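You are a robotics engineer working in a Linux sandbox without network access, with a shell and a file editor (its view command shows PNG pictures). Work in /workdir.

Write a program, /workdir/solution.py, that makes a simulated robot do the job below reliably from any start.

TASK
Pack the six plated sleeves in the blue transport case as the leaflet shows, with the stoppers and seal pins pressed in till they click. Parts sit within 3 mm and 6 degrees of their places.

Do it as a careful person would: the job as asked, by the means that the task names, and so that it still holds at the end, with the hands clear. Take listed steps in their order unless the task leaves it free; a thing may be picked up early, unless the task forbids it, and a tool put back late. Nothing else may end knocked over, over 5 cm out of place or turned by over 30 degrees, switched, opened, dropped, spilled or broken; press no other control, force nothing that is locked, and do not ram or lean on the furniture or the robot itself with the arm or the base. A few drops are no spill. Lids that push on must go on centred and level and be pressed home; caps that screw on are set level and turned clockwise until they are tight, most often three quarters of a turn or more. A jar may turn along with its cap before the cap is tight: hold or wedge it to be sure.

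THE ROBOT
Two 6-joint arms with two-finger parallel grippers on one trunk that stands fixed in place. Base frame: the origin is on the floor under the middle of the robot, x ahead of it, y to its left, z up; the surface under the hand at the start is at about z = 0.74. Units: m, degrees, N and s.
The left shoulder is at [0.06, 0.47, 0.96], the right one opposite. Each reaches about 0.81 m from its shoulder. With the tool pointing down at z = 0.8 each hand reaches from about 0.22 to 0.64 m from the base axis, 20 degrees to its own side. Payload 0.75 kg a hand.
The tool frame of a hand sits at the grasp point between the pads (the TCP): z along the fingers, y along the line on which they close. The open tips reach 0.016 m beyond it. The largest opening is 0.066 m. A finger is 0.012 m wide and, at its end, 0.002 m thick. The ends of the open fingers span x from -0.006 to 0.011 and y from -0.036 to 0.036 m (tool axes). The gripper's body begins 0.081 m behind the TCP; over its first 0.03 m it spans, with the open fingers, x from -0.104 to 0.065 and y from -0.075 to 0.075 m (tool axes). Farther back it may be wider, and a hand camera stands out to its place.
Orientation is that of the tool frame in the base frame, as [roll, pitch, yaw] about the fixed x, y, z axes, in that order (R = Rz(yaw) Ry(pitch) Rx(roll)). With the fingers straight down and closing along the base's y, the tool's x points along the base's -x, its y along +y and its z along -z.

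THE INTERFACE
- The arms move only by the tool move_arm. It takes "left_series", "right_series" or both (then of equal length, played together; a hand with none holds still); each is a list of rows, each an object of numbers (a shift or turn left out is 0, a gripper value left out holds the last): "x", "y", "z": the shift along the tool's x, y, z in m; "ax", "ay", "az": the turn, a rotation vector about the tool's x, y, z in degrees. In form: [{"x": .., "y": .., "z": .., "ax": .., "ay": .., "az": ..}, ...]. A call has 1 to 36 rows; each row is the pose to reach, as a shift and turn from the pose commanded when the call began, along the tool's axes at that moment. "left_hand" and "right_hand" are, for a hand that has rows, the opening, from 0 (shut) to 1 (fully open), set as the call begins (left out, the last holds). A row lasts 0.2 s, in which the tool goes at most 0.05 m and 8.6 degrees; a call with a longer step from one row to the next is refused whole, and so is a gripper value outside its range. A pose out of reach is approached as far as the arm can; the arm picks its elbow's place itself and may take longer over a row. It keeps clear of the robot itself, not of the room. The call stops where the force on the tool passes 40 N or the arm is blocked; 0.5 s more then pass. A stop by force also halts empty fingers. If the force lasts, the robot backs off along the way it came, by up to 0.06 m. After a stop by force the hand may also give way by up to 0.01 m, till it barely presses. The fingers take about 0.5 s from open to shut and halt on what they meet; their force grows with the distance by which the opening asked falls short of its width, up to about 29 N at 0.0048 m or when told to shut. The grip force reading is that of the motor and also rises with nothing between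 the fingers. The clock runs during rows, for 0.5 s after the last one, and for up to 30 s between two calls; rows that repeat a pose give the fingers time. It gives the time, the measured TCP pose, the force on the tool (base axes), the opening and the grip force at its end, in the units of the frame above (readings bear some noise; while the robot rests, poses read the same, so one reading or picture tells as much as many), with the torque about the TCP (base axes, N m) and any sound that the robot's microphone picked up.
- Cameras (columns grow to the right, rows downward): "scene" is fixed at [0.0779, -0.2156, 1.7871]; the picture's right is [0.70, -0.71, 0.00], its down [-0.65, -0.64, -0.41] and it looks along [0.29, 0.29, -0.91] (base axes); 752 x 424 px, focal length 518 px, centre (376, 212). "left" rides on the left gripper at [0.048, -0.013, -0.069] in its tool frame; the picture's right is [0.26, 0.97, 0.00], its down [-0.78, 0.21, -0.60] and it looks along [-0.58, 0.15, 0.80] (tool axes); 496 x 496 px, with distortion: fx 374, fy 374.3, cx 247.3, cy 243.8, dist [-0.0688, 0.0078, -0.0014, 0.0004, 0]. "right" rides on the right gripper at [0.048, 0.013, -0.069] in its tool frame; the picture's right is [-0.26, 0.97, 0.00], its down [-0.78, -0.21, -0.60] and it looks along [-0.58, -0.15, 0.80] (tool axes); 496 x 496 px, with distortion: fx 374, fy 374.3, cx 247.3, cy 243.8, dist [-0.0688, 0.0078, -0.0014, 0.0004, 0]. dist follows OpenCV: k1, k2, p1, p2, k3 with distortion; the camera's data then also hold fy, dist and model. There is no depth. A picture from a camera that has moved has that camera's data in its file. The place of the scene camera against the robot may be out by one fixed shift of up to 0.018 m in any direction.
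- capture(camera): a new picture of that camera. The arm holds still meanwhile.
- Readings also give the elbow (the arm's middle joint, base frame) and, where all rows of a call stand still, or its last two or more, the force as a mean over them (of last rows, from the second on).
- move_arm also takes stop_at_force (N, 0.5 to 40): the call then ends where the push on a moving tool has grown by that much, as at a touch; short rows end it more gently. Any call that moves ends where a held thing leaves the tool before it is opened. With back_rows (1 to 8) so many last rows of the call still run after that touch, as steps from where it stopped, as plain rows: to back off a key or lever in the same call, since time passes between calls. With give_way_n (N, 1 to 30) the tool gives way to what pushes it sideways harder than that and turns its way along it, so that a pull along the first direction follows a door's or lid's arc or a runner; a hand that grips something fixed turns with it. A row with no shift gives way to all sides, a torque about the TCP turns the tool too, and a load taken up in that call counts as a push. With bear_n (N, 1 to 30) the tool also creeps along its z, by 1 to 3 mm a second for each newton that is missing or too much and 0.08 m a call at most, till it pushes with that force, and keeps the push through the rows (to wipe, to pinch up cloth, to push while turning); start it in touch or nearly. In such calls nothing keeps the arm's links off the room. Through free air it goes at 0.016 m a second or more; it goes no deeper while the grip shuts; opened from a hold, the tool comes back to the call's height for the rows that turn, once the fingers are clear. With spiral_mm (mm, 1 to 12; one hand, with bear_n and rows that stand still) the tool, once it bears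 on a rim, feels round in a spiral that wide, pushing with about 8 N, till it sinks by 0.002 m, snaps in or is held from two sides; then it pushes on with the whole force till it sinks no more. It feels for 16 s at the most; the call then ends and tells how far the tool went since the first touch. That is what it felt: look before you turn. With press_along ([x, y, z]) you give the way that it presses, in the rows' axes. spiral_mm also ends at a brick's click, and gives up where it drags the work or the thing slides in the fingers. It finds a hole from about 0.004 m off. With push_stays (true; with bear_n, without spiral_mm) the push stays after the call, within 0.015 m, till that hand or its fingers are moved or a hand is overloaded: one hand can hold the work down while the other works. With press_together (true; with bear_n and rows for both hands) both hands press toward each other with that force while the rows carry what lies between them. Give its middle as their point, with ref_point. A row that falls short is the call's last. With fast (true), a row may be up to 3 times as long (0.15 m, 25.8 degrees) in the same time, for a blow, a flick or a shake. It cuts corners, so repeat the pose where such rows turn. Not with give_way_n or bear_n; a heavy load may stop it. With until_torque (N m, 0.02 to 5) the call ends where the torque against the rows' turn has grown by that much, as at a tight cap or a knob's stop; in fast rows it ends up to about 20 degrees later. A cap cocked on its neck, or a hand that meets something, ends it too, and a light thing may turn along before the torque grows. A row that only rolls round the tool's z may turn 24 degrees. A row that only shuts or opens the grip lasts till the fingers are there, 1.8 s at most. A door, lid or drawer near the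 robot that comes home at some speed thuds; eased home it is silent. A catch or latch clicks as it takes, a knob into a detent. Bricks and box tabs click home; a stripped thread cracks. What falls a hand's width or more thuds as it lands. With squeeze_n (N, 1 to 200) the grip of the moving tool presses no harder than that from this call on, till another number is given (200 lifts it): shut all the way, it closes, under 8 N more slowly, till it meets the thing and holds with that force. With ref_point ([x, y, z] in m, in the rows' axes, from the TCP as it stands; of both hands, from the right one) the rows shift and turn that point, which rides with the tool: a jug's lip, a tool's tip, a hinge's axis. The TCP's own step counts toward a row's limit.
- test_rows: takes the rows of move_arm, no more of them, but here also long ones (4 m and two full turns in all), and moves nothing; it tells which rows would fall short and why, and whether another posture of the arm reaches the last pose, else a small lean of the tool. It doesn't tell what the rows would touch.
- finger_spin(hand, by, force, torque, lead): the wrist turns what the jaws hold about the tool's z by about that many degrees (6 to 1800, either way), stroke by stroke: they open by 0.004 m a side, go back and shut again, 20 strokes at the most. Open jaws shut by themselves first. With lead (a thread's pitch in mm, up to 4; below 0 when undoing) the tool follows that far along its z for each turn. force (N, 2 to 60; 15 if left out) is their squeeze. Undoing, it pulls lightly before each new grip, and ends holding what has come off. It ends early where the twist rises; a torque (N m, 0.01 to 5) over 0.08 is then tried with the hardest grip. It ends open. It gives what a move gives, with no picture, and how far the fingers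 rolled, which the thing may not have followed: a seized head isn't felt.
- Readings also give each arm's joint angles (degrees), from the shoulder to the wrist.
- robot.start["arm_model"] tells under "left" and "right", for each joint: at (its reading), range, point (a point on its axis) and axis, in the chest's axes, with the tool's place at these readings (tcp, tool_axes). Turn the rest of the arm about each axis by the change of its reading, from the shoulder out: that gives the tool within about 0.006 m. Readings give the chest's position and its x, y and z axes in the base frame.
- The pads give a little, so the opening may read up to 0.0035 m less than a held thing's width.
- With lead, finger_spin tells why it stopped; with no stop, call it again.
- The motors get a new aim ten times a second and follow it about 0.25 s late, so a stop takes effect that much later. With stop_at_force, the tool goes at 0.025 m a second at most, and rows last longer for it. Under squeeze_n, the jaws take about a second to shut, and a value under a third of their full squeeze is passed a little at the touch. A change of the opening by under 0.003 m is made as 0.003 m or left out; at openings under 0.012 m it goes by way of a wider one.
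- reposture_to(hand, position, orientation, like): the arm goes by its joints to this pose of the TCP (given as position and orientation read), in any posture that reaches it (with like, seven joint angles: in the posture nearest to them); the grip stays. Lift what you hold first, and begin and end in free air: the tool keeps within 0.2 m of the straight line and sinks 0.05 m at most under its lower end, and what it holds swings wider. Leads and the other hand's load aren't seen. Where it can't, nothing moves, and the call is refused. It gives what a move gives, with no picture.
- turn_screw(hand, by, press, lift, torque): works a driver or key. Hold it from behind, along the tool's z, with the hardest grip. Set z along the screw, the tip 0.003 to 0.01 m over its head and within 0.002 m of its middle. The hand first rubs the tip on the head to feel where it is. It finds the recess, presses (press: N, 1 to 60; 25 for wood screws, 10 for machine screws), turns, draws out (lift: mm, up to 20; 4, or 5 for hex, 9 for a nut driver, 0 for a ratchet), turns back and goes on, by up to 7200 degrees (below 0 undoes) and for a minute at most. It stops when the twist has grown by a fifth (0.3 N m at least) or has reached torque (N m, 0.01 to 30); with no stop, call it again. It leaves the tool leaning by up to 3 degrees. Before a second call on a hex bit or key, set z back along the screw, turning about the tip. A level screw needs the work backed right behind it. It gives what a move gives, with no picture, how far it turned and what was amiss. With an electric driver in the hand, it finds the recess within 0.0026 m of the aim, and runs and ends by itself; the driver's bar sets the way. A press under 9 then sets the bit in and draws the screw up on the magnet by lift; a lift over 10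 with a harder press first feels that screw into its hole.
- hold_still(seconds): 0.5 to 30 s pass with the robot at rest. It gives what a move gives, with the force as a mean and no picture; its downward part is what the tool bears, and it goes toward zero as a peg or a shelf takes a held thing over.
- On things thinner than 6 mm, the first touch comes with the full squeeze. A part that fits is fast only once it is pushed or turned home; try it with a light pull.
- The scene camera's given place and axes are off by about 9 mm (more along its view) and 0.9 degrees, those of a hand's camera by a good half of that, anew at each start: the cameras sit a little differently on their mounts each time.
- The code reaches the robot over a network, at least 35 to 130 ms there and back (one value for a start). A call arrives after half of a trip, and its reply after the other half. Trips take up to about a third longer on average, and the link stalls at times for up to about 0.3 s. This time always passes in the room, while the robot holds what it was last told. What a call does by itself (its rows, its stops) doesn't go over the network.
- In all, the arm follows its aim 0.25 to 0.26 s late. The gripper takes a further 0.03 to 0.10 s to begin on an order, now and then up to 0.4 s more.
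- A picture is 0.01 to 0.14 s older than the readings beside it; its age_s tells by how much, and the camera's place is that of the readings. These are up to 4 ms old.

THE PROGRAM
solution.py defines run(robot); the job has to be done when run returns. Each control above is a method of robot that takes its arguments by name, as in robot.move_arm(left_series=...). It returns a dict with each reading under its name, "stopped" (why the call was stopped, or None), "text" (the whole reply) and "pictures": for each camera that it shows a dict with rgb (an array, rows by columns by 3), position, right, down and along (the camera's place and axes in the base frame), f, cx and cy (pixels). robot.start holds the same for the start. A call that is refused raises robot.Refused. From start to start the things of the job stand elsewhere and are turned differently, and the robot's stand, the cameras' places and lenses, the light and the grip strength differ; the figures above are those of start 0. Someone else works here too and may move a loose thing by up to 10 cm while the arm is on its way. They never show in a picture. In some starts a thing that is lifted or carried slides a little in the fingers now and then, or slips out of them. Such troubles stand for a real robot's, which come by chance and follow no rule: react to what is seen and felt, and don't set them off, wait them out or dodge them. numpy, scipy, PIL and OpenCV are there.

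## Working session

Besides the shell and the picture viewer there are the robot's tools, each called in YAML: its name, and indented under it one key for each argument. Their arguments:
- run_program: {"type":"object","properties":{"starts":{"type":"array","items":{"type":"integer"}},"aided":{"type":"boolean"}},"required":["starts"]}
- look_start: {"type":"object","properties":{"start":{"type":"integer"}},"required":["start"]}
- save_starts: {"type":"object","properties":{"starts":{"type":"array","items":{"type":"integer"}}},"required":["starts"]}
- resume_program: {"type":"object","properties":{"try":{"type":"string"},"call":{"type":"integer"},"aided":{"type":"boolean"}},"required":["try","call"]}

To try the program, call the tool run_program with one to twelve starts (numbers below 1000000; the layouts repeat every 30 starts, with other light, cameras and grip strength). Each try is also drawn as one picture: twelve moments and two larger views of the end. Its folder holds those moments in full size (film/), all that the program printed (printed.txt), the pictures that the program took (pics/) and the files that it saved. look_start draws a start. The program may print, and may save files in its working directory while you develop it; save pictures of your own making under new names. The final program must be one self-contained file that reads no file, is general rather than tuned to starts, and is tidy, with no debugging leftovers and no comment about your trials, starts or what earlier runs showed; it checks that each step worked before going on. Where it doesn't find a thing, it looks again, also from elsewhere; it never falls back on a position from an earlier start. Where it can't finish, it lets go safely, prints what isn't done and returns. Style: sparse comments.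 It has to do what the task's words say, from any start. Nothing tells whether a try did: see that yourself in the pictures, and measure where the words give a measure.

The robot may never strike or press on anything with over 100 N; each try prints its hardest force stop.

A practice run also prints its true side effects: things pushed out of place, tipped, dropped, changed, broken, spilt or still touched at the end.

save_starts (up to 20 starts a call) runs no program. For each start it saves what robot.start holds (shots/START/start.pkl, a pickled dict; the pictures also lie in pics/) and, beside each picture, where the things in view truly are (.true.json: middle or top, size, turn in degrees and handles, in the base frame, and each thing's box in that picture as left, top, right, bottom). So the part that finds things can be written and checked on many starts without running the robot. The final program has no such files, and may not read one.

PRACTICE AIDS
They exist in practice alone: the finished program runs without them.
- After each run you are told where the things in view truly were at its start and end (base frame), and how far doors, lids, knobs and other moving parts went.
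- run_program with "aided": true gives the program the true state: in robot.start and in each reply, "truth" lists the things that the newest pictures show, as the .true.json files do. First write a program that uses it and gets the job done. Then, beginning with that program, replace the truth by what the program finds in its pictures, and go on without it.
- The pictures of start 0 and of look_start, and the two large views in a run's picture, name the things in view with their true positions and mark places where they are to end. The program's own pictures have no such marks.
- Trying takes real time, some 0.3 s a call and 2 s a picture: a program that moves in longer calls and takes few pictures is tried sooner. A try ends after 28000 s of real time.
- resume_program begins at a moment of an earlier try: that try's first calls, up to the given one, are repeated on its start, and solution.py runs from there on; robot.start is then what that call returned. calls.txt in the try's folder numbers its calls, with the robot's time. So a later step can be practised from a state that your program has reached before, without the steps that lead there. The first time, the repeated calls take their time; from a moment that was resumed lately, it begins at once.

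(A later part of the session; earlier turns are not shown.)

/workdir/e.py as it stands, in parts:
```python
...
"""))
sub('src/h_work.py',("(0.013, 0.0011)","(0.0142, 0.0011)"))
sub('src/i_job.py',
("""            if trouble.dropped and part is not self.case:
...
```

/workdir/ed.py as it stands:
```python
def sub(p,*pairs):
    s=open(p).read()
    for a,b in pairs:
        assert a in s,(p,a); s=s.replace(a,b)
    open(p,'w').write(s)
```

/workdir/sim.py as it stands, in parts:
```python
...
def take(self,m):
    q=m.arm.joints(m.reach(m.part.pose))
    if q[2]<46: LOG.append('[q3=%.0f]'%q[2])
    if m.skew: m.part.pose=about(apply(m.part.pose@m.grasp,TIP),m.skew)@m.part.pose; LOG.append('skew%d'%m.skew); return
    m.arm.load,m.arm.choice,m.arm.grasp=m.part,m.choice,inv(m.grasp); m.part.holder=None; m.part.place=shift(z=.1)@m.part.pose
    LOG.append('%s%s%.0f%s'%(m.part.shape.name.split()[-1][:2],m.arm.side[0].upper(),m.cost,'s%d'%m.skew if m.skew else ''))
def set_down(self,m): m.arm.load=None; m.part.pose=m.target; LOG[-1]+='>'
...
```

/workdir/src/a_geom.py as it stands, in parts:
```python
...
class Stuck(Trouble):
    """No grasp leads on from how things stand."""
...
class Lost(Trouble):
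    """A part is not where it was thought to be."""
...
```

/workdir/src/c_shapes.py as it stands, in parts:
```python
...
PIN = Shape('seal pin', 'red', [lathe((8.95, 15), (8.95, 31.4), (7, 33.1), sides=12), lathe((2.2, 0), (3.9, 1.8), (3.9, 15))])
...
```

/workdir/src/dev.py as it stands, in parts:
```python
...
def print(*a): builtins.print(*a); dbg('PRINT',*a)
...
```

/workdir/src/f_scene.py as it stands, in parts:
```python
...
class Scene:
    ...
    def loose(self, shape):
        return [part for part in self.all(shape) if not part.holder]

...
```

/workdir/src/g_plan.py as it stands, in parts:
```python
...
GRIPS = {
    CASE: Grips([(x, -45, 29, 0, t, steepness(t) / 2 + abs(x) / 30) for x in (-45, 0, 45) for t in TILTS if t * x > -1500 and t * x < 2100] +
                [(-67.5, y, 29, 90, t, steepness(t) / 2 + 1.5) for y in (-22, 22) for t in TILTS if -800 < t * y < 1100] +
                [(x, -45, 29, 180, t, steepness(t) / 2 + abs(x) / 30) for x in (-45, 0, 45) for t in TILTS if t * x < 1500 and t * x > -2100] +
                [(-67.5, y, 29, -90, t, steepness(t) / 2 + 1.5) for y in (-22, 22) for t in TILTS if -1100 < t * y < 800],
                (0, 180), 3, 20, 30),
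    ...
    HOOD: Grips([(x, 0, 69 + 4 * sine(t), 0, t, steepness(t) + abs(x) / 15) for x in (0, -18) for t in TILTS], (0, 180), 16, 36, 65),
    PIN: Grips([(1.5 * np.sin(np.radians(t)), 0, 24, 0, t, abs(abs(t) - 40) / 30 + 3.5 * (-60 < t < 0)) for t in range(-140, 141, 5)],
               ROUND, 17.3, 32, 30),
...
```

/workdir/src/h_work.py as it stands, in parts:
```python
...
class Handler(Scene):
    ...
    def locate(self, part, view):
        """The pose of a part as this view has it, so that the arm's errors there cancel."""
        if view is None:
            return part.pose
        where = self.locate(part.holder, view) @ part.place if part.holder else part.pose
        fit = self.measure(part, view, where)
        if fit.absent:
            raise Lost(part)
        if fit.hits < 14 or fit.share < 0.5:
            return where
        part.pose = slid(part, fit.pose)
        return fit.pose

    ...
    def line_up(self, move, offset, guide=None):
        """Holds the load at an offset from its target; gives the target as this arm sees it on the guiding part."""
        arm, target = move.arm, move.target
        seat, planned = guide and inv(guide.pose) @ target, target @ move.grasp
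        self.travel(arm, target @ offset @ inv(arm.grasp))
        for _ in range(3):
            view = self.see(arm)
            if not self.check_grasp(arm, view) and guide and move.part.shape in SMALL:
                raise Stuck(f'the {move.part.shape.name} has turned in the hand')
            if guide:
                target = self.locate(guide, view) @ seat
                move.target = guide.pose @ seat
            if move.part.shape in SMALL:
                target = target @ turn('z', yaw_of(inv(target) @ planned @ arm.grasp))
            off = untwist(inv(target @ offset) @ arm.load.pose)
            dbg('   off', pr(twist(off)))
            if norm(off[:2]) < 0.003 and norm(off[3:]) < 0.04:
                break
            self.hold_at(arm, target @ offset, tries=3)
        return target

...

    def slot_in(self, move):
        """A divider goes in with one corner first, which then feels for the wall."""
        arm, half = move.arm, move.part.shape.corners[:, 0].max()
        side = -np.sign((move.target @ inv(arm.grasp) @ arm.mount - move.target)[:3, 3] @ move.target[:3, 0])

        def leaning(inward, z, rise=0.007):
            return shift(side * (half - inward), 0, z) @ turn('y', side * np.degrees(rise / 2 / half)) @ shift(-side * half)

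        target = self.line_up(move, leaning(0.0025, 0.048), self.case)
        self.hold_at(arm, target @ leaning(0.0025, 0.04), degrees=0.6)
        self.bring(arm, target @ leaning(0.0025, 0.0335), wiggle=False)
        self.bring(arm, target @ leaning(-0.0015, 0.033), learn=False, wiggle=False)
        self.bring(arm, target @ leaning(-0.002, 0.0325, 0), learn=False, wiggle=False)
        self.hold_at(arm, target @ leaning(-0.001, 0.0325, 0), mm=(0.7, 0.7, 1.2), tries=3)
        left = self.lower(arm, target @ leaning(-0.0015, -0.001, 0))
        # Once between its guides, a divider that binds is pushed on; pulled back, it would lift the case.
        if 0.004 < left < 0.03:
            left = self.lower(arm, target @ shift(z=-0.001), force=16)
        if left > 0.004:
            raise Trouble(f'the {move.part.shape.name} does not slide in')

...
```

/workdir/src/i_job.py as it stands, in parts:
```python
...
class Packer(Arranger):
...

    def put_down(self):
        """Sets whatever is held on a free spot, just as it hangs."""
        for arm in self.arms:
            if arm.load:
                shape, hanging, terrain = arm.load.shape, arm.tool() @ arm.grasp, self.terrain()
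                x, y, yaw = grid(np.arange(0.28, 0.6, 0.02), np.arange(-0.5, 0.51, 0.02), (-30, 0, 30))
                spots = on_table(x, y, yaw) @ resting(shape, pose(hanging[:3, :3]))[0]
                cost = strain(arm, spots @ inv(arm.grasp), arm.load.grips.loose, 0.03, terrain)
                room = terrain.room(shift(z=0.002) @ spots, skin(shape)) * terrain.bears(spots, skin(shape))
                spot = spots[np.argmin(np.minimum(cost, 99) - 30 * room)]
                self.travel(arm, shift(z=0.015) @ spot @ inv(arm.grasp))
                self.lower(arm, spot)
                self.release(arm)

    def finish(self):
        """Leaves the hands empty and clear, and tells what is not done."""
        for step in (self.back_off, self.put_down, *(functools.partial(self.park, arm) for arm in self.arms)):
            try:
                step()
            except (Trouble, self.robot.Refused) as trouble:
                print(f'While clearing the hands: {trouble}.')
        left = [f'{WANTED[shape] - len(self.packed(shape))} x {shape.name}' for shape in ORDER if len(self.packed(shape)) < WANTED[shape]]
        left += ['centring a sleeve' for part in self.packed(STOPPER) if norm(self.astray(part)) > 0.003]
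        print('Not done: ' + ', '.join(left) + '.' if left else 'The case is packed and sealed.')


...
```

```bash
cd /workdir && python3 - <<'EOF'
from ed import sub
sub('src/g_plan.py',('3.5 * (-60 < t < 0)','9 * (-65 < t < 0)'))
s=open('src/i_job.py').read()
a=s.index('    def put_down(self):'); b=s.index('    def finish(self):')
pd=s[a:b]; open('src/i_job.py','w').write(s[:a]+s[b:])
sub('src/h_work.py',
('''    def slot_in(self, move):''',pd+'''    def slot_in(self, move):'''),
('''                raise Stuck(f'the {move.part.shape.name} has turned in the hand')
''','''                # It has turned in the fingers.
                self.put_down()
                raise Lost(move.part)
'''),
('''        if fit.absent:
            raise Lost(part)
        if fit.hits < 14''','''        if fit.absent or part.failures and part in self.loose(PIN) and fit.sought > 24 and fit.share < 0.6:
            raise Lost(part)
        if fit.hits < 14'''))
sub('sim.py',("'s%d'%m.skew if m.skew else ''))","'E' if m.part.shape is PIN and m.goal is not None and m.grasp[2,0]>0 and abs(m.target[2,2])>.9 else ''))"))
EOF
F='settle|lower|bring|TRUE'; grep -vE "$F" runs/037_start79/out.txt | grep -B6 -A7 TROUBLE | cut -c1-200; python3 - <<'EOF'
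from rv import *
print([(t,GRIPS[PIN].poses[i][2,0].round(2)) for i,t in enumerate(range(-140,141,5)) if abs(t)==50])
EOF
```

```text
   measure 412 bore 35 47 [ 0.7 -0.6  0.4  0.   0.   0. ] sd [0.57 0.74 0.78]
   SEAT [ 45.  -22.6   4.4   0.1   0.  -99.6]
== call 413 t 856.2 real 872 sleeve
   left [0.35 0.23 0.77] goal 0 cost 6.6 skew 0 grasp [ 0.  0. 50.] tilt 35
   measure 415 sleeve 26 81 [-0.4  0.1 -2.   0.   0.   0. ] sd [0.3  0.41 0.97]
== call 415 t 862.0 real 877 sleeve
TROUBLE 415 lost sight of the sleeve
   measure 421 sleeve 44 49 [ 0.6 -0.6 -0.6  0.   0.  -0. ] sd [0.41 1.09 1.26]
   sought sleeve [0.35 0.23 0.77] -> [(array([0.35, 0.23, 0.77]), np.float64(0.009298477208799049))]
== call 428 t 914.9 real 921 sleeve
   left [0.35 0.23 0.77] goal 0 cost 7.0 skew 0 grasp [ 0.  0. 50.] tilt 35
   measure 430 sleeve 0 81 [0. 0. 0. 0. 0. 0.] sd [4.  4.  1.5]
== call 430 t 922.3 real 926 sleeve
TROUBLE 430 lost sight of the sleeve
   measure 436 sleeve 0 50 [0. 0. 0. 0. 0. 0.] sd [4.  4.  1.5]
   measure 440 sleeve 0 60 [0. 0. 0. 0. 0. 0.] sd [4.  4.  1.5]
   measure 443 sleeve 0 54 [0. 0. 0. 0. 0. 0.] sd [4.  4.  1.5]
   measure 436 bore 0 0 [0. 0. 0. 0. 0. 0.] sd [4.  4.  1.5]
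   measure 440 bore 0 0 [0. 0. 0. 0. 0. 0.] sd [4.  4.  1.5]
   measure 443 bore 0 0 [0. 0. 0. 0. 0. 0.] sd [4.  4.  1.5]
   sought sleeve [0.35 0.23 0.77] -> [(array([0.27, 0.22, 0.77]), np.float64(0.04290628890494019))]
== call 443 t 974.4 real 970 sleeve
   left [0.27 0.22 0.77] goal 0 cost 6.6 skew 0 grasp [ 0.  0. 50.] tilt 35
   measure 445 sleeve 16 79 [-0.2 -2.9 -0.9  0.  -0.   0. ] sd [0.34 0.57 1.27]
== call 445 t 982.7 real 977 sleeve
TROUBLE 445 lost sight of the sleeve
   measure 450 sleeve 53 56 [-0.8  1.7 -0.1 -0.   0.   0. ] sd [0.67 0.85 1.09]
   sought sleeve [0.27 0.22 0.77] -> [(array([0.27, 0.22, 0.77]), np.float64(0.04290628890494019))]
== call 456 t 1019.4 real 1003 sleeve
   left [0.27 0.22 0.77] goal 0 cost 7.0 skew 0 grasp [ 0.  0. 50.] tilt 35
   measure 458 sleeve 30 80 [-0.8 -0.5 -0.7  0.1  0.   0. ] sd [0.22 0.43 0.89]
   measure 460 sleeve 60 79 [-0.9 -0.9 -0.7 -0.  -0.  -0. ] sd [0.22 0.22 0.6 ]
   gripped 0.0339 [ 0.2  0.2 -0.1 -0.1 -0.2  0.1] q [-51.74  37.3   93.82   2.4   79.93   1.35]
[(-50, np.float64(0.77)), (50, np.float64(-0.77))]
```

```bash
cd /workdir && ls && wc -l src/* && cat mk.sh prod.sh st.sh && ls old
```

```text
__pycache__
calib.pkl
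collect.py
devtools.py
e.py
ed.py
ends.py
f0.txt
f1.txt
firsts.pkl
fuzz.py
hull.npy
jt.py
lagfit.py
lay.py
load.py
map.py
mk.sh
mkscenes.py
mon.sh
mon.txt
old
ov.py
pics
prod.sh
runs
rv.py
s1.txt
s2.txt
sheet.py
shots
sim.py
solution.py
src
st.sh
start0
t1.py
t10.py
t12.py
t13.py
t14.py
t15.py
t16.py
t17.py
t18.py
t19.py
t2.py
t20.py
t21.py
t22.py
t23.py
t24.py
t25.py
t26.py
t27.py
t28.py
t29.py
t3.py
t30.py
t31.py
t32.py
t33.py
t34.py
t35.py
t36.py
t37.py
t4.py
t40.py
t41.py
t42.py
t43.py
t44.py
t45.py
t46.py
t47.py
tops.pkl
v
wrists.npy
   118 src/a_geom.py
   259 src/b_arm.py
   113 src/c_shapes.py
   328 src/d_vision.py
    83 src/dev.py
     6 src/e10.py
    16 src/e11.py
    21 src/e12.py
    18 src/e13.py
    18 src/e14.py
    22 src/e15.py
    28 src/e16.py
    83 src/e_space.py
   274 src/f_scene.py
   175 src/g_plan.py
   281 src/h_work.py
   406 src/i_job.py
  2249 total
#!/bin/bash
# mk.sh [experiment [run call]]
cd /workdir/src; cat [a-z]_*.py ${1:+dev.py $1.py} > ../solution.py
if [ -n "$1" ]; then python3 - "$2" "$3" >> ../solution.py <<'PY'
import sys,glob,pickle,base64
if sys.argv[1]:
    a,*b=sys.argv[1].split('_')
    m=pickle.load(open(glob.glob('/workdir/runs/%03d_*%s'%(int(a),'start'+b[0] if b else ''))[0]+'/log.pkl','rb'))['marks']; n=int(sys.argv[2])
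    print('RESUME=(%d,%r)'%(n,base64.b64encode(pickle.dumps(m[n],2)).decode()))
else: print('RESUME=None')
PY
fi
python3 -m py_compile ../solution.py
#!/bin/bash
cd /workdir/src; cat [a-z]_*.py | grep -vE '^\s*(dbg|mark|truth)\(' > ../solution.py
cd ..; python3 -m py_compile solution.py && wc -l solution.py && grep -nE 'dbg|truth|mark\(|\bpr\(|\.n\b' solution.py; python3 -m pyflakes solution.py 2>&1 | head; md5sum solution.py
#!/usr/bin/env python3
import sys,glob,re,itertools
for d in sorted(glob.glob('/workdir/runs/%03d_*'%int(sys.argv[1])),key=lambda d:int(d.split('start')[1])):
    L=open(d+'/out.txt').read().split('\n'); print('--',d.split('/')[-1],'snaps',sum('heard: snap' in l for l in L),[l[:22] for l in L if l.startswith('end')])
    L=[l.strip()[:120] for l in L if re.search(r'TROUBLE|found|left the tool|passed its|blocked|leant|s body|HOP hood [1-9]|better|thud|^[A-Za-z]*Error|PRINT',l)]
    for k,g in itertools.groupby(L,lambda l:re.sub(r'TROUBLE \d+','',l)):
        g=list(g); print('  ',g[0],'x%d'%len(g) if len(g)>1 else '')
an1.py
an2.py
an3.py
an4.py
an5.py
an6.py
e1.py
e2.py
e3.py
e4.py
e5.py
e6.py
e7.py
e8.py
e9.py
kin0.py
prod_034.py
src_023
src_024
src_025
src_027
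src_028
src_032
src_033
src_035
t1.py
t11.py
t2.py
t3.py
t4.py
t5.py
t6.py
t7.py
t8.py
t9.py
vis0.py
xlib.py
```

```bash
cd /workdir && cat src/h_work.py
```

```text
# ---------------------------------------------------------------- handling parts

UNCLICKED = {STOPPER: 0.002, PIN: 0.011}
ENTRY = {SLEEVE: 0.036, STOPPER: 0.0105, HOOD: 0.058, PIN: 0.015}


def slid(part, where):
    """The pose of a part with the place and heading of a measured pose."""
    moved = where @ inv(part.pose)
    return shift(*apply(moved, part.centre)[:2]) @ turn('z', yaw_of(moved)) @ shift(*-part.centre[:2]) @ part.pose


def spiral(k, pitch):
    """The k-th of a series of shifts that fill a widening disc evenly."""
    return shift(*apply(turn('z', 137.5 * k), [pitch * np.sqrt(k), 0, 0]))


class Handler(Scene):
    """Takes parts up and puts them down, by sight."""

    def looks(self, part):
        """The shape by which a part shows best, and the parts that may hide it."""
        if part is self.case and self.packed(HOOD):
            return CLOSED, self.others(part, *self.packed(HOOD))
        if part.shape is SLEEVE and part.holder:
            return BORE, self.others(part)
        return part.shape, self.others(part)

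    def measure(self, part, view, where):
        shape, others = self.looks(part)
        spun = 0.01 if part.shape in SMALL and abs(where[2, 2]) > 0.9 else 3
        lean = 1.2 if shape in DIVIDERS else 0.4
        fit = Fit(shape, where, [view], others, shift(*apply(where, shape.centre)),
                  spread((4, 4, 1.5), (lean, lean, spun)), (24, 12, 6, 3, 3), spread(0, 0))
        dbg('   measure', view.n, shape.name, fit.hits, fit.sought, pr(twist(fit.change)), 'sd', np.sqrt(np.diag(fit.doubt))[:3] * 1e3)
        return fit

    def locate(self, part, view):
        """The pose of a part as this view has it, so that the arm's errors there cancel."""
        if view is None:
            return part.pose
        where = self.locate(part.holder, view) @ part.place if part.holder else part.pose
        fit = self.measure(part, view, where)
        if fit.absent or part.failures and part in self.loose(PIN) and fit.sought > 24 and fit.share < 0.6:
            raise Lost(part)
        if fit.hits < 14 or fit.share < 0.5:
            return where
        part.pose = slid(part, fit.pose)
        return fit.pose

    def check_grasp(self, arm, view):
        """Measures how the load sits in the fingers; tells whether it shows there."""
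        part, frame = arm.load, arm.tool() @ shift(*TIP)
        doubt = spread((1.5, 0.4, 1.5), 0.15 if part.shape is HOOD else (1.5, 4, 1.5))
        same, near, far = (Fit(part.shape, part.pose, [view], self.others(part), frame, doubt * scale, reaches, spread(0, 0))
                           for scale, reaches in ((0.05, (4, 3)), (1, (16, 8, 4, 3)), (9, (40, 24, 12, 6, 3))))
        best = same
        for fit, least in ((near, 2), (far, 12 if part.shape is PIN else 7)):
            if fit.hits - 0.3 * fit.sought > best.hits - 0.22 * best.sought + least:
                best = fit
        dbg('   in hand', view.n, part.shape.name, [(f.hits, f.sought) for f in (same, near, far)], pr(twist(best.change)), 'w', arm.width)
        # Little of the clear hood shows, so only a plain slip counts.
        if best.hits > 20 and not (part.shape is HOOD and same.share > 0.5):
            arm.grasp, part.pose = inv(arm.tool()) @ best.pose, best.pose
        return not best.absent

    def look_at(self, arm, part, near, width=None):
        """Goes to where a part shows well, with the hand turned much as at a given pose."""
        tilt, azimuth = grid((0, -12, -24, 12), (0, -20, 20))
        turns = turn('z', azimuth) @ near @ turn('y', -tilt)
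        T, shares, d = self.vantages(arm, part, turns, 0.13 + part.shape.radius * np.array([0.6, 1.2]), width or arm.width)
        if not len(T):
            return None
        away = np.degrees(norm(untwist(inv(T) @ near)[:, 3:], axis=1))
        self.travel(arm, T[np.argmax(shares - d - away / 150)], width)
        return self.see(arm)

    def reach_for(self, move):
        """Brings the open fingers round a part; gives the part's pose as this arm sees it."""
        arm, part = move.arm, move.part
        self.locate(part, self.look_at(arm, part, move.reach(part.pose), move.opening))
        above = apply(part.pose, part.shape.corners)[:, 2].max() - apply(part.pose @ move.grasp, TIP)[2] + 0.016
        self.travel(arm, shift(z=above) @ move.reach(part.pose), move.opening)
        seen = self.locate(part, self.see(arm))
        T = move.reach(seen)
        arm.settle(shift(z=above - 0.007) @ T, TIP, (1.2, 1.2, 2.5), 1.2, 4)
        arm.line(shift(z=0.001) @ T, 0.006)
        if arm.height(T, TIP) > 0.007:
            raise Lost(part)
        arm.settle(T, TIP, (0.8, 0.8, 1), 1, 5)
        return seen

    @staticmethod
    def close_on(move, seen):
        arm, part, T = move.arm, move.part, seen @ move.grasp
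        arm.grip(0)
        dbg('   gripped', arm.width, pr(inv(T @ shift(*TIP)) @ arm.tool() @ shift(*TIP)), 'q', arm.q)
        if abs(arm.width - part.grips.width) > 0.004 or arm.width < SHUT:
            arm.grip(move.opening)
            raise Lost(part)
        # The pads centre the part between them and square it up; the rest of the offset stays.
        offset = untwist(shift(*-TIP) @ inv(arm.tool()) @ T @ shift(*TIP)) * [1, 0, 1, 0, 1, 0]
        arm.grasp = shift(*TIP) @ twist(offset) @ shift(*-TIP) @ inv(move.grasp)
        arm.load, arm.choice = part, move.choice
        part.holder, part.place = None, arm.tool() @ arm.grasp

    @staticmethod
    def square_up(move, seen):
        """Shuts the fingers askew on a part and lets go again; one that wedges instead of turning is lifted as it is."""
        arm, part = move.arm, move.part
        arm.grip(0)
        dbg('   squared', arm.width, 'skew', move.skew, 'q', arm.q)
        if arm.width > part.grips.width + 0.002:
            arm.load, arm.choice, arm.grasp = part, move.choice, inv(arm.tool()) @ seen
            raise Stuck(f'the {part.shape.name} sits askew in the hand')
        part.pose = about(apply(part.pose @ move.grasp, TIP), move.skew) @ part.pose
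        arm.grip(part.grips.opening)
        arm.line(shift(z=0.035) @ arm.tool(), 0.006, learn=False)

    def take(self, move):
        arm, seen = move.arm, self.reach_for(move)
        if move.skew:
            return self.square_up(move, seen)
        self.close_on(move, seen)
        arm.line(shift(z=0.03) @ arm.tool(), 0.006)
        self.check_grasp(arm, self.see(arm))

    def drag(self, move, place, foot=0):
        """Shifts a part a little, barely lifted, to a place; what it stands on lies foot below it."""
        arm, part, holder = move.arm, move.part, move.part.holder
        seen = self.reach_for(move)
        target = seen @ inv(part.place) @ place
        self.close_on(move, seen)
        self.bring(arm, shift(z=0.004) @ seen)
        self.bring(arm, shift(z=0.003) @ target, learn=False)
        arm.settle(shift(z=0.002) @ target @ inv(arm.grasp), apply(arm.grasp, [0, 0, -foot]), (0.4, 0.4, 1), 0.6)
        self.release(arm, holder)

    def line_up(self, move, offset, guide=None):
        """Holds the load at an offset from its target; gives the target as this arm sees it on the guiding part."""
        arm, target = move.arm, move.target
        seat, planned = guide and inv(guide.pose) @ target, target @ move.grasp
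        self.travel(arm, target @ offset @ inv(arm.grasp))
        for _ in range(3):
            view = self.see(arm)
            if not self.check_grasp(arm, view) and guide and move.part.shape in SMALL:
                # It has turned in the fingers.
                self.put_down()
                raise Lost(move.part)
            if guide:
                target = self.locate(guide, view) @ seat
                move.target = guide.pose @ seat
            if move.part.shape in SMALL:
                target = target @ turn('z', yaw_of(inv(target) @ planned @ arm.grasp))
            off = untwist(inv(target @ offset) @ arm.load.pose)
            dbg('   off', pr(twist(off)))
            if norm(off[:2]) < 0.003 and norm(off[3:]) < 0.04:
                break
            self.hold_at(arm, target @ offset, tries=3)
        return target

    @staticmethod
    def hold_at(arm, where, **options):
        arm.settle(where @ inv(arm.grasp), arm.grasp[:3, 3], **options)

    @staticmethod
    def bring(arm, where, **options):
        arm.line(where @ inv(arm.grasp), 0.005, **options)
        dbg('    bring', pr(inv(where) @ arm.tool() @ arm.grasp), 'Fz', arm.force[2])

    @staticmethod
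    def lower(arm, where, **options):
        return arm.lower(where @ inv(arm.grasp), arm.grasp[:3, 3], **options)

    @staticmethod
    def release(arm, holder=None):
        part, arm.load = arm.load, None
        part.holder = holder
        part.pose = arm.tool() @ arm.grasp
        width, part.makeshift = part.grips.loose, None
        arm.grip(width)
        arm.line(shift(z=0.035) @ arm.tool(), 0.006, learn=False)

    def set_down(self, move):
        arm = move.arm
        target = self.line_up(move, inv(move.target) @ shift(z=0.016) @ move.target)
        self.bring(arm, shift(z=0.005) @ target)
        self.hold_at(arm, shift(z=0.004) @ target, mm=(1.5, 1.5, 2), degrees=1.2, tries=4)
        left = self.lower(arm, target)
        if left > 0.005 + 0.1 * move.part.shape.radius:
            raise Trouble(f'something lies under the {move.part.shape.name}')
        if left > 0.003:
            self.bring(arm, target, learn=False)
        self.release(arm)
        move.part.pose = target

    def put_down(self):
        """Sets whatever is held on a free spot, just as it hangs."""
        for arm in self.arms:
            if arm.load:
                shape, hanging, terrain = arm.load.shape, arm.tool() @ arm.grasp, self.terrain()
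                x, y, yaw = grid(np.arange(0.28, 0.6, 0.02), np.arange(-0.5, 0.51, 0.02), (-30, 0, 30))
                spots = on_table(x, y, yaw) @ resting(shape, pose(hanging[:3, :3]))[0]
                cost = strain(arm, spots @ inv(arm.grasp), arm.load.grips.loose, 0.03, terrain)
                room = terrain.room(shift(z=0.002) @ spots, skin(shape)) * terrain.bears(spots, skin(shape))
                spot = spots[np.argmin(np.minimum(cost, 99) - 30 * room)]
                self.travel(arm, shift(z=0.015) @ spot @ inv(arm.grasp))
                self.lower(arm, spot)
                self.release(arm)

    def slot_in(self, move):
        """A divider goes in with one corner first, which then feels for the wall."""
        arm, half = move.arm, move.part.shape.corners[:, 0].max()
        side = -np.sign((move.target @ inv(arm.grasp) @ arm.mount - move.target)[:3, 3] @ move.target[:3, 0])

        def leaning(inward, z, rise=0.007):
            return shift(side * (half - inward), 0, z) @ turn('y', side * np.degrees(rise / 2 / half)) @ shift(-side * half)

        target = self.line_up(move, leaning(0.0025, 0.048), self.case)
        self.hold_at(arm, target @ leaning(0.0025, 0.04), degrees=0.6)
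        self.bring(arm, target @ leaning(0.0025, 0.0335), wiggle=False)
        self.bring(arm, target @ leaning(-0.0015, 0.033), learn=False, wiggle=False)
        self.bring(arm, target @ leaning(-0.002, 0.0325, 0), learn=False, wiggle=False)
        self.hold_at(arm, target @ leaning(-0.001, 0.0325, 0), mm=(0.7, 0.7, 1.2), tries=3)
        left = self.lower(arm, target @ leaning(-0.0015, -0.001, 0))
        # Once between its guides, a divider that binds is pushed on; pulled back, it would lift the case.
        if 0.004 < left < 0.03:
            left = self.lower(arm, target @ shift(z=-0.001), force=16)
        if left > 0.004:
            raise Trouble(f'the {move.part.shape.name} does not slide in')

    def stand_in(self, move):
        arm = move.arm
        target = self.line_up(move, shift(z=ENTRY[SLEEVE] + 0.013), self.case)
        self.hold_at(arm, shift(z=ENTRY[SLEEVE] + 0.005) @ target, mm=(0.8, 0.8, 2))
        if self.lower(arm, shift(z=ENTRY[SLEEVE] - 0.006) @ target) > 0.003:
            raise Trouble('the sleeve does not enter its cell')
        self.bring(arm, shift(z=0.005) @ target)
        if arm.height(target @ inv(arm.grasp), arm.grasp[:3, 3]) > 0.011:
            raise Trouble('something lies in the cell')
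        self.hold_at(arm, shift(z=0.002) @ target)

    def press_in(self, move):
        """After each miss it looks again and aims a little aside, since the parts are too light to feel along."""
        arm, part = move.arm, move.part
        inside, pitch = (0.005, 0.0005) if part.shape is STOPPER else (0.0142, 0.0011)
        guide = self.case if part.shape is PIN else min(self.packed(SLEEVE), key=lambda s: norm((s.pose - move.target)[:2, 3]))
        arm.snaps = 0
        for k in 5 * (part.failures % 3) + np.arange(5):
            target = self.line_up(move, shift(z=ENTRY[part.shape] + 0.013), guide)
            # A push drifts away from the shoulder.
            inward = apply(turn('z', self.facing(arm, target[:3, 3])), [-0.0005, 0, 0])
            target = shift(*inward) @ spiral(k, pitch) @ target
            self.hold_at(arm, shift(z=ENTRY[part.shape] + 0.003) @ target)
            left = self.lower(arm, shift(z=0.002) @ target) + 0.002
            dbg('   HOP', part.shape.name, k, '%.1f' % (left * 1e3))
            if left < inside:
                arm.press(arm.grasp[:3, 3], left + 0.005)
            if arm.snaps:
                return
        raise Trouble(f'the {part.shape.name} does not click in')

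    def cover(self, move):
        """The hood is seated only if it stops at the right height; where it stands on the rim, it is tried a little aside."""
        arm = move.arm
        target = self.line_up(move, shift(z=ENTRY[HOOD] + 0.013))
        self.hold_at(arm, shift(z=ENTRY[HOOD] + 0.004) @ target, mm=(1, 1, 2))
        for k in range(10 if self.lower(arm, shift(z=0.027) @ target) < 0.004 else 0):
            aside = target @ spiral(k, 0.0014)
            self.hold_at(arm, shift(z=0.025) @ aside, degrees=(0.6, 0.6, 0.35))
            left = self.lower(arm, shift(z=-0.008) @ aside) - 0.008
            if 0.003 < left < 0.014:
                left = self.lower(arm, shift(z=-0.008) @ aside, force=12) - 0.008
            dbg('   HOP hood', k, '%.1f' % (left * 1e3))
            if abs(left) < 0.005:
                return
            if left < 0:
                break
        raise Stuck('the hood does not slide on')
```

```bash
cd /workdir && cat src/i_job.py
```

```text
# ---------------------------------------------------------------- arranging the table

AREA = Shape('area', None, [box(100, 100, (0, 30))])
ZONE = Shape('zone', None, [box(135, 75, (0, 50))])


class Arranger(Handler):
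    """Finds lost parts, and moves things to where the arms can work on them."""

    home = None

    def open_seats(self, shape):
        places = [part.place for part in self.packed(shape)]
        wanted = [shift(z=PLUGGED) @ part.place for part in self.packed(SLEEVE)] if shape is STOPPER else seats(shape)
        return [seat for seat in wanted if all(norm((seat - place)[:2, 3]) > 0.015 for place in places)]

    def next_shape(self):
        return next((shape for shape in ORDER if len(self.packed(shape)) < WANTED[shape]), None)

    def nearest_arm(self, point):
        return min(self.arms, key=lambda arm: norm(arm.shoulder - point))

    def confirm(self, part, views):
        """Whether a view shows a part about where it is thought to be."""
        for view in views:
            fit = self.measure(part, view, part.pose)
            if fit.hits > 15 and fit.share > 0.6:
                part.pose = slid(part, fit.pose)
                return True
        return False

    def find_case(self, views):
        shape, others = self.looks(self.case)
        around = [part for part in others if not part.holder]

        def verify(_, where):
            fit = self.settled_fit(shape, where, views, around)
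            return fit if fit and fit.hits > 90 and fit.share > 0.5 else None

        fit, yaw = max(search(shape, views, around, verify), key=lambda fit: fit.merit, default=None), yaw_of(self.case.pose)
        if fit:
            self.case.pose = on_table(*fit.pose[:2, 3], yaw + wrap(yaw_of(fit.pose) - yaw, 180))
        return fit

    def find_fallen_in(self, shape, views):
        """A part that slipped over its seat may have gone in; one that has to click still counts as loose."""
        for seat in self.open_seats(shape) if shape is self.next_shape() else ():
            part = Part(shape, shift(z=UNCLICKED.get(shape, 0)) @ seat, self.case)
            if self.lacking(shape) and self.confirm(part, views):
                self.parts.append(Part(shape, part.pose) if shape in UNCLICKED else part)

    def seek(self, shape, point, part=None):
        """Looks from several sides round a point, then all over the table; first of all where a doubted part was."""
        self.parts.append(UNSEEN)
        try:
            views = list(self.tour(self.nearest_arm(point), Part(AREA, on_table(*point[:2])), 3, (0.26, 0.3, 0.34)))
            if part and part.holder and not self.confirm(self.case, views):
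                shape, part = CASE, None
            if part and self.confirm(part, views):
                return
            stale = [part] if shape is not CASE else []
            if shape in (RACK, *DIVIDERS):
                stale += [other for other in self.all(RACK) + self.loose(LONG) + self.loose(SHORT) if other not in self.held()]
            self.parts = [other for other in self.parts if other not in stale]
            for swing in (None, 0, 30, -30):
                views = views if swing is None else self.overview(swing)
                if shape is CASE and self.find_case(views):
                    return
                if shape is not CASE:
                    self.find_fallen_in(shape, views)
                    self.take_stock(views)
                    if self.lacking(shape) and shape.perches:
                        self.discover(shape, views, perched=True)
                    if not any(map(self.lacking, [shape] + [other.shape for other in stale if other])):
                        return
            raise Missing(f'the {shape.name} is nowhere to be seen')
        finally:
            self.parts.remove(UNSEEN)
            dbg('   sought', shape.name, point, '->', [(p.centre, lean_of(p.pose)) for p in self.loose(shape)])

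    def stages(self, where, without=()):
        """Each step to come, with its goals and its terrain, were the case at a pose."""
        inside = [Part(CASE, where)]
        for k, shape in enumerate(ORDER):
            goals = [where @ seat for seat in seats(shape)]
            if len(self.packed(shape)) < len(goals):
                around = [part for part in self.others(self.case, *without) if not part.holder and part.shape not in ORDER[:k + 1]]
                yield shape, goals, Terrain([STAND] + around + inside)
            inside += [Part(shape, goal) for goal in goals]

    def efforts(self, shape, poses, terrain, width):
        return np.array([holds(arm, GRIPS[shape], poses, terrain, width)[0] for arm in self.arms])

    def workload(self, where, covered=(), limit=np.inf):
        """How awkward the rest of the job is with the case at a pose, and which parts it would cover or shut in."""
        total, blocked = 0, list(covered)
        for shape, goals, terrain in self.stages(where, covered):
            grips, waiting = GRIPS[shape], [part for part in self.loose(shape) if part not in covered]
            costs = self.efforts(shape, goals, terrain, grips.loose) + grips.cost
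            if waiting:
                picks = self.efforts(shape, [part.pose for part in waiting], terrain, grips.opening)
                if shape in DIVIDERS and np.isfinite(picks.max(1)).any():
                    costs += picks.max(1, keepdims=True)
                blocked += [part for part, cost in zip(waiting, picks.min((0, 2))) if shape in SMALL and cost > 5]
            total += costs.min((0, 2)).max() * (2 if shape in (STOPPER, PIN) else 1)
            if total > limit:
                return np.inf, []
        return total + 1.3 * CARRY * len(blocked), blocked

    def clearance(self, shape, poses, *without):
        """For each pose of a shape: whether fixed things leave it free, and the small parts that are in its way."""
        small = [part for kind in SMALL for part in self.loose(kind)]
        poses, points = shift(z=0.002) @ poses, skin(shape, 0.012)
        terrain, covered = self.terrain(*without, *small), [[] for _ in poses]
        free = (terrain.room(poses, points) > 2) & terrain.bears(poses, points)
        for part in small:
            for i in np.flatnonzero(free)[Terrain([part]).room(poses[free], points) < 3]:
                covered[i].append(part)
        return free, covered

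    def shut_in(self, parts, where, play=0):
        """Those of the parts that no grasp reaches past the empty case, which stands at a pose give or take some play."""
        cases = [Part(CASE, where @ shift(x, y)) for x in {-play, play} for y in {-play, play} if parts]
        terrain = Terrain([STAND] + cases + self.others(self.case, *self.movable()))
        return [part for part in parts if not any(np.isfinite(pickups(arm, part, terrain)[0]).any() for arm in self.arms)]

    def best_place(self):
        """Where the case is best packed, and the small parts that have to make way."""
        limit, blocked = self.workload(self.case.pose)
        best, trapped = (self.case.pose, blocked), self.shut_in(blocked, self.case.pose)
        dbg('  workload', limit, [p.shape.name for p in blocked], len(trapped))
        limit += 50 * len(trapped) - 1.5 * CARRY
        if limit < 6 or self.packed(LONG):
            return best
        x, y, yaw = grid(np.arange(0.4, 0.55, 0.015), np.arange(-0.18, 0.19, 0.02), range(30, 151, 15))
        places = on_table(x, y, yaw)
        free, covered = self.clearance(CASE, places, self.case)
        aside, clearing = (y / 0.12) ** 2, 1.3 * CARRY * np.array([len(parts) for parts in covered])
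        rank = np.where(free, clearing + aside + ((x - 0.4) / 0.06) ** 2 + ((yaw - 90) / 50) ** 2, np.inf)
        for k, i in enumerate(np.argsort(rank)[:min(400, free.sum())]):
            if clearing[i] + aside[i] + 5 < limit and (k < 30 or limit > 18 + k / 10):
                cost, blocked = self.workload(places[i], covered[i], min(limit, 99))
                cost += aside[i] + 50 * len(self.shut_in(trapped, places[i], 0.007))
                if cost < limit and plan(self.arms, self.case, [places[i]], self.terrain(self.case, *blocked)):
                    best, limit = (places[i], blocked), cost
        dbg('  better', best[0][:2, 3], yaw_of(best[0]), [p.shape.name for p in best[1]], limit)
        return best

    def handy_spots(self, part, where):
        """Free spots from which a part will be easy to pack, with the case at a pose."""
        shape, grips = part.shape, GRIPS[part.shape]
        spots = free_spots(shape, shape.rests, self.terrain(part), 100, Terrain([Part(ZONE, where), Part(ZONE, on_table(*part.centre[:2]))]))
        for goals, terrain in (stage[1:] for stage in self.stages(where) if stage[0] is shape and spots):
            costs = self.efforts(shape, spots, terrain, grips.opening)
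            costs += np.minimum(self.efforts(shape, goals, terrain, grips.loose).min(1, keepdims=True) + grips.cost, 8)
            spots = [spots[i] for i in np.argsort(costs.min((0, 2)))[:25]]
        return spots

    def carry(self, part, goals):
        """Brings a part to one of some spots on the table; tells whether there was a way."""
        for _ in range(10 if goals else 0):
            move = plan(self.arms, part, goals, self.terrain(part))
            if move is None:
                break
            dbg('   carry', part.shape.name, part.centre, move.arm.side, 'cost %.1f' % move.cost, 'skew', move.skew, 'to', move.target[:2, 3], move.goal)
            try:
                if not move.arm.load:
                    self.take(move)
                    continue
                self.set_down(move)
            except Trouble:
                part.failures += 1
                raise
            if move.goal is not None:
                return True
        return False

    def set_aside(self, part, where):
        for _ in range(3):
            spots = self.handy_spots(part, where)
            if self.carry(part, spots):
                return True
            if not spots or self.held() or not self.unblock(part, spots, where):
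                break
        return False

    def movable(self):
        return [part for shape in (*SMALL, HOOD) for part in self.loose(shape)]

    def unblock(self, part, goals, where):
        """Moves one of the neighbours that shut in a part or its goals."""
        around = sorted((other for other in self.movable() if other is not part),
                        key=lambda other: min(norm(other.centre - point) for point in (part.centre, goals[0][:3, 3])))[:8]
        if not plan(self.arms, part, goals, self.terrain(part, *around)):
            return False
        for other in around[::-1]:
            if plan(self.arms, part, goals, self.terrain(part, *(rest for rest in around if rest is not other))):
                around.remove(other)
        dbg('  unblock', part.shape.name, [p.shape.name for p in around])
        return any(self.carry(other, self.handy_spots(other, where)) for other in around)

    def pull_out(self, sleeve):
        """A sleeve that has rolled up against something is taken by its ends and laid where it is easy to stand up."""
        terrain, keep_off = self.terrain(sleeve), Terrain([Part(ZONE, self.case.pose)])
        spots, stands = (free_spots(SLEEVE, rests, terrain, 150, keep_off) for rests in (SLEEVE.falls, SLEEVE.rests))
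        if not spots or not stands:
            return False
        lying, standing = (self.efforts(SLEEVE, poses, terrain, sleeve.grips.opening) for poses in (spots, stands))
        spots = [spots[i] for i in np.argsort((lying + standing.min(1, keepdims=True)).min((0, 2)))[:12]]
        sleeve.makeshift = ENDWISE
        try:
            return self.carry(sleeve, spots) or self.unblock(sleeve, spots, self.case.pose)
        finally:
            sleeve.makeshift = sleeve.makeshift if sleeve in self.held() else None

    def make_room(self):
        for _ in range(3):
            where, blocked = self.best_place()
            waiting = [part for part in blocked if not self.set_aside(part, where)]
            if norm(where - self.case.pose) < 0.01 or any(self.clearance(CASE, where[None], self.case)[1]) or not self.carry(self.case, [where]):
                return
            arm = next(arm for arm in self.arms if not arm.parked)
            self.locate(self.case, self.look_at(arm, self.case, arm.tool()))
            if all([self.set_aside(part, where) for part in waiting]):
                return

    def fetch_rack(self, rack):
        """Where a divider stands out of reach, draws the rack nearer by another one, though no more than a little."""
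        dividers = self.loose(LONG) + self.loose(SHORT)

        def effort(motions):
            terrain = self.terrain(rack, *dividers)
            return np.max([(self.efforts(part.shape, motions @ part.pose, terrain, GRIPS[part.shape].opening)
                            + GRIPS[part.shape].cost).min((0, 2)) for part in dividers], 0)

        now = effort(np.eye(4)[None])[0]
        dbg('  rack effort', now)
        if now < 5.5:
            return
        centre, heading = self.home = self.home or (rack.centre, yaw_of(rack.pose))
        pull, way, yaw = grid((0.018, 0.027, 0.036), range(120, 241, 15), range(-18, 19, 6))
        motions = (pose(p=centre - rack.centre + apply(turn('z', way), [1, 0, 0]) * pull[:, None])
                   @ about(rack.centre, wrap(heading - yaw_of(rack.pose), 180) + yaw))
        free, covered = self.clearance(RACK, motions @ rack.pose, rack, *dividers)
        cost = effort(motions) + (pull / 0.036) ** 2 + (yaw / 18) ** 2 + CARRY * np.array([len(parts) for parts in covered])
        i = np.argmin(np.where(free, cost, np.inf))
        dbg('  better rack', pull[i], way[i], yaw[i], cost[i], len(covered[i]))
        if free[i] and cost[i] < now and all(self.set_aside(part, self.case.pose) for part in covered[i]):
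            moves = [plan(self.arms, part, [motions[i] @ part.pose], self.terrain(rack, *dividers)) for part in dividers]
            if any(moves):
                move = min(filter(None, moves), key=lambda move: move.cost)
                self.drag(move, motions[i] @ move.part.pose)
                self.seek(RACK, apply(motions[i], rack.centre))


# ---------------------------------------------------------------- the job

class Packer(Arranger):
    def inspect(self, part, views):
        """Checks that a part sits in the case, and measures where."""
        part.place = shift(*part.place[:2, 3], seats(part.shape)[0][2, 3]) @ turn('z', yaw_of(part.place))
        cases = [self.locate(self.case, view) for view in views]
        fits = [self.measure(part, view, case @ part.place) for view, case in zip(views, cases)]
        seen = [inv(case) @ fit.pose for case, fit in zip(cases, fits) if fit.hits > 20 and fit.share > 0.5]
        if seen:
            dbg('   SEAT', *[pr(s) for s in seen])
            part.place = shift(*np.mean(seen, 0)[:2, 3], part.place[2, 3]) @ turn('z', yaw_of(seen[0]))
        elif any(fit.absent for fit in fits):
            raise Lost(part)
        for sleeve in self.packed(SLEEVE) if part.shape is STOPPER else ():
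            if norm((sleeve.place - part.place)[:2, 3]) < 0.015:
                sleeve.place = shift(z=-PLUGGED) @ part.place

    def astray(self, part):
        """The shift, in the frame of the case, that would bring a packed part to the middle of its seat."""
        return min(((seat - part.place)[:2, 3] for seat in seats(part.shape)), key=norm)

    def straighten(self):
        """The cells leave the sleeves too much play: those off the middle are shifted by their stoppers."""
        for allowed in (0.0014, 0.0017, 0.002, 0.0023, np.inf):
            views = list(self.tour(self.nearest_arm(self.case.centre), self.case, 2, (0.21, 0.25)))
            for part in self.packed(STOPPER):
                self.inspect(part, views)
            crooked = [part for part in self.packed(STOPPER) if norm(self.astray(part)) > allowed]
            dbg('  AUDIT', [round(norm(self.astray(part)) * 1e3, 1) for part in self.packed(STOPPER)])
            truth(self, 'stopper')
            if not crooked:
                return
            for part in crooked:
                place = shift(*self.astray(part)) @ part.place
                move = plan(self.arms, part, [self.case.pose @ place], self.terrain(part), relays=False)
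                if move:
                    self.drag(move, place, PLUGGED)
                    self.inspect(part, [self.see(move.arm)])

    def prepare(self, shape):
        for rack in self.all(RACK) if shape in DIVIDERS else ():
            self.fetch_rack(rack)
        if shape is HOOD:
            self.straighten()
        self.make_room()

    def advance(self, shape):
        """Takes up the next part of a shape, or puts the one in hand where it goes."""
        goals = [self.case.pose @ seat for seat in self.open_seats(shape)]
        held = self.held()
        parts = held or self.loose(shape)
        moves = [plan(self.arms, part, goals, self.terrain(part)) for part in parts]
        if not any(moves):
            if not held and any(self.unblock(part, goals, self.case.pose) or shape is SLEEVE and self.pull_out(part) for part in parts):
                return
            raise Stuck(f'there is no way to pack the {shape.name}')
        move = min(filter(None, moves), key=lambda move: move.cost)
        dbg('  ', move.arm.side, move.part.centre, 'goal', move.goal, 'cost %.1f' % move.cost, 'skew', move.skew, 'grasp', pr(move.grasp @ shift(*TIP))[:3], 'tilt %.0f' % (180 - lean_of(move.grasp)))
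        try:
            if not held:
                if shape is HOOD and move.goal is not None and not move.skew:
                    self.locate(self.case, self.look_at(move.arm, self.case, move.target @ move.grasp, OPENING))
                    self.travel(move.arm, shift(z=ENTRY[HOOD]) @ move.target @ move.grasp, OPENING)
                    self.locate(self.case, self.see(move.arm))
                self.take(move)
            elif move.goal is None:
                self.set_down(move)
            else:
                {LONG: self.slot_in, SHORT: self.slot_in, SLEEVE: self.stand_in, STOPPER: self.press_in,
                 HOOD: self.cover, PIN: self.press_in}[shape](move)
                self.release(move.arm, self.case)
                self.inspect(move.part, [self.see(move.arm)])
                truth(self, shape.name)
        except Trouble:
            move.part.failures += 1
            raise

    def back_off(self):
        for arm in self.arms:
            if not arm.parked and apply(arm.tool(), TIP)[2] < TABLE + 0.15:
                if not arm.load:
                    arm.grip(max(arm.width, 0.013))
                arm.follow(arm.climb(arm.tool(), 0.04 * ease(7)), learn=False)

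    def recover(self, trouble):
        """Finds what was lost, and gives up a grasp that leads nowhere; tells whether the step has to begin anew."""
        dbg('TROUBLE', self.robot.n, trouble)
        self.back_off()
        if isinstance(trouble, Lost):
            part = trouble.part
            if trouble.dropped and part is not self.case:
                self.parts = [other for other in self.parts if other is not part]
            self.seek(part.shape, part.centre, part if part in self.parts and not trouble.dropped else None)
        stuck = isinstance(trouble, Stuck) or any(part.failures % 3 == 0 < part.failures for part in self.held())
        if stuck and not any(part.fallen and self.set_aside(part, self.case.pose) for part in self.held()):
            self.put_down()
        return stuck

    def pack(self):
        """Works through the leaflet; gives up only after many troubles with no progress between them."""
        pending, prepared, troubles, record = None, None, 0, 0
        for _ in range(250):
            shape, held = self.next_shape(), self.held()
            if not pending and not shape:
                return
            mark(self, shape and shape.name)
            try:
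                if pending:
                    prepared = None if self.recover(pending) else prepared
                    pending = None
                elif held and held[0].shape is not shape:
                    if not self.set_aside(held[0], self.case.pose):
                        self.put_down()
                elif not self.loose(shape):
                    self.seek(shape, self.case.centre)
                elif prepared is not shape and not held:
                    self.prepare(shape)
                    prepared = shape
                else:
                    self.advance(shape)
            except (Trouble, self.robot.Refused) as trouble:
                done = sum(len(self.packed(kind)) for kind in ORDER)
                troubles = troubles * (done <= record) + (4 if isinstance(trouble, Missing) else 1)
                pending = pending if isinstance(pending, Lost) and type(trouble) is Trouble else trouble
                record = max(done, record)
                if troubles > 11:
                    raise

    def finish(self):
        """Leaves the hands empty and clear, and tells what is not done."""
        for step in (self.back_off, self.put_down, *(functools.partial(self.park, arm) for arm in self.arms)):
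            try:
                step()
            except (Trouble, self.robot.Refused) as trouble:
                print(f'While clearing the hands: {trouble}.')
        left = [f'{WANTED[shape] - len(self.packed(shape))} x {shape.name}' for shape in ORDER if len(self.packed(shape)) < WANTED[shape]]
        left += ['centring a sleeve' for part in self.packed(STOPPER) if norm(self.astray(part)) > 0.003]
        print('Not done: ' + ', '.join(left) + '.' if left else 'The case is packed and sealed.')


def run(robot):
    packer = Packer(robot)
    try:
        packer.survey()
        packer.pack()
    except (Trouble, robot.Refused) as trouble:
        print(f'Giving up: {trouble}.')
    packer.finish()
```

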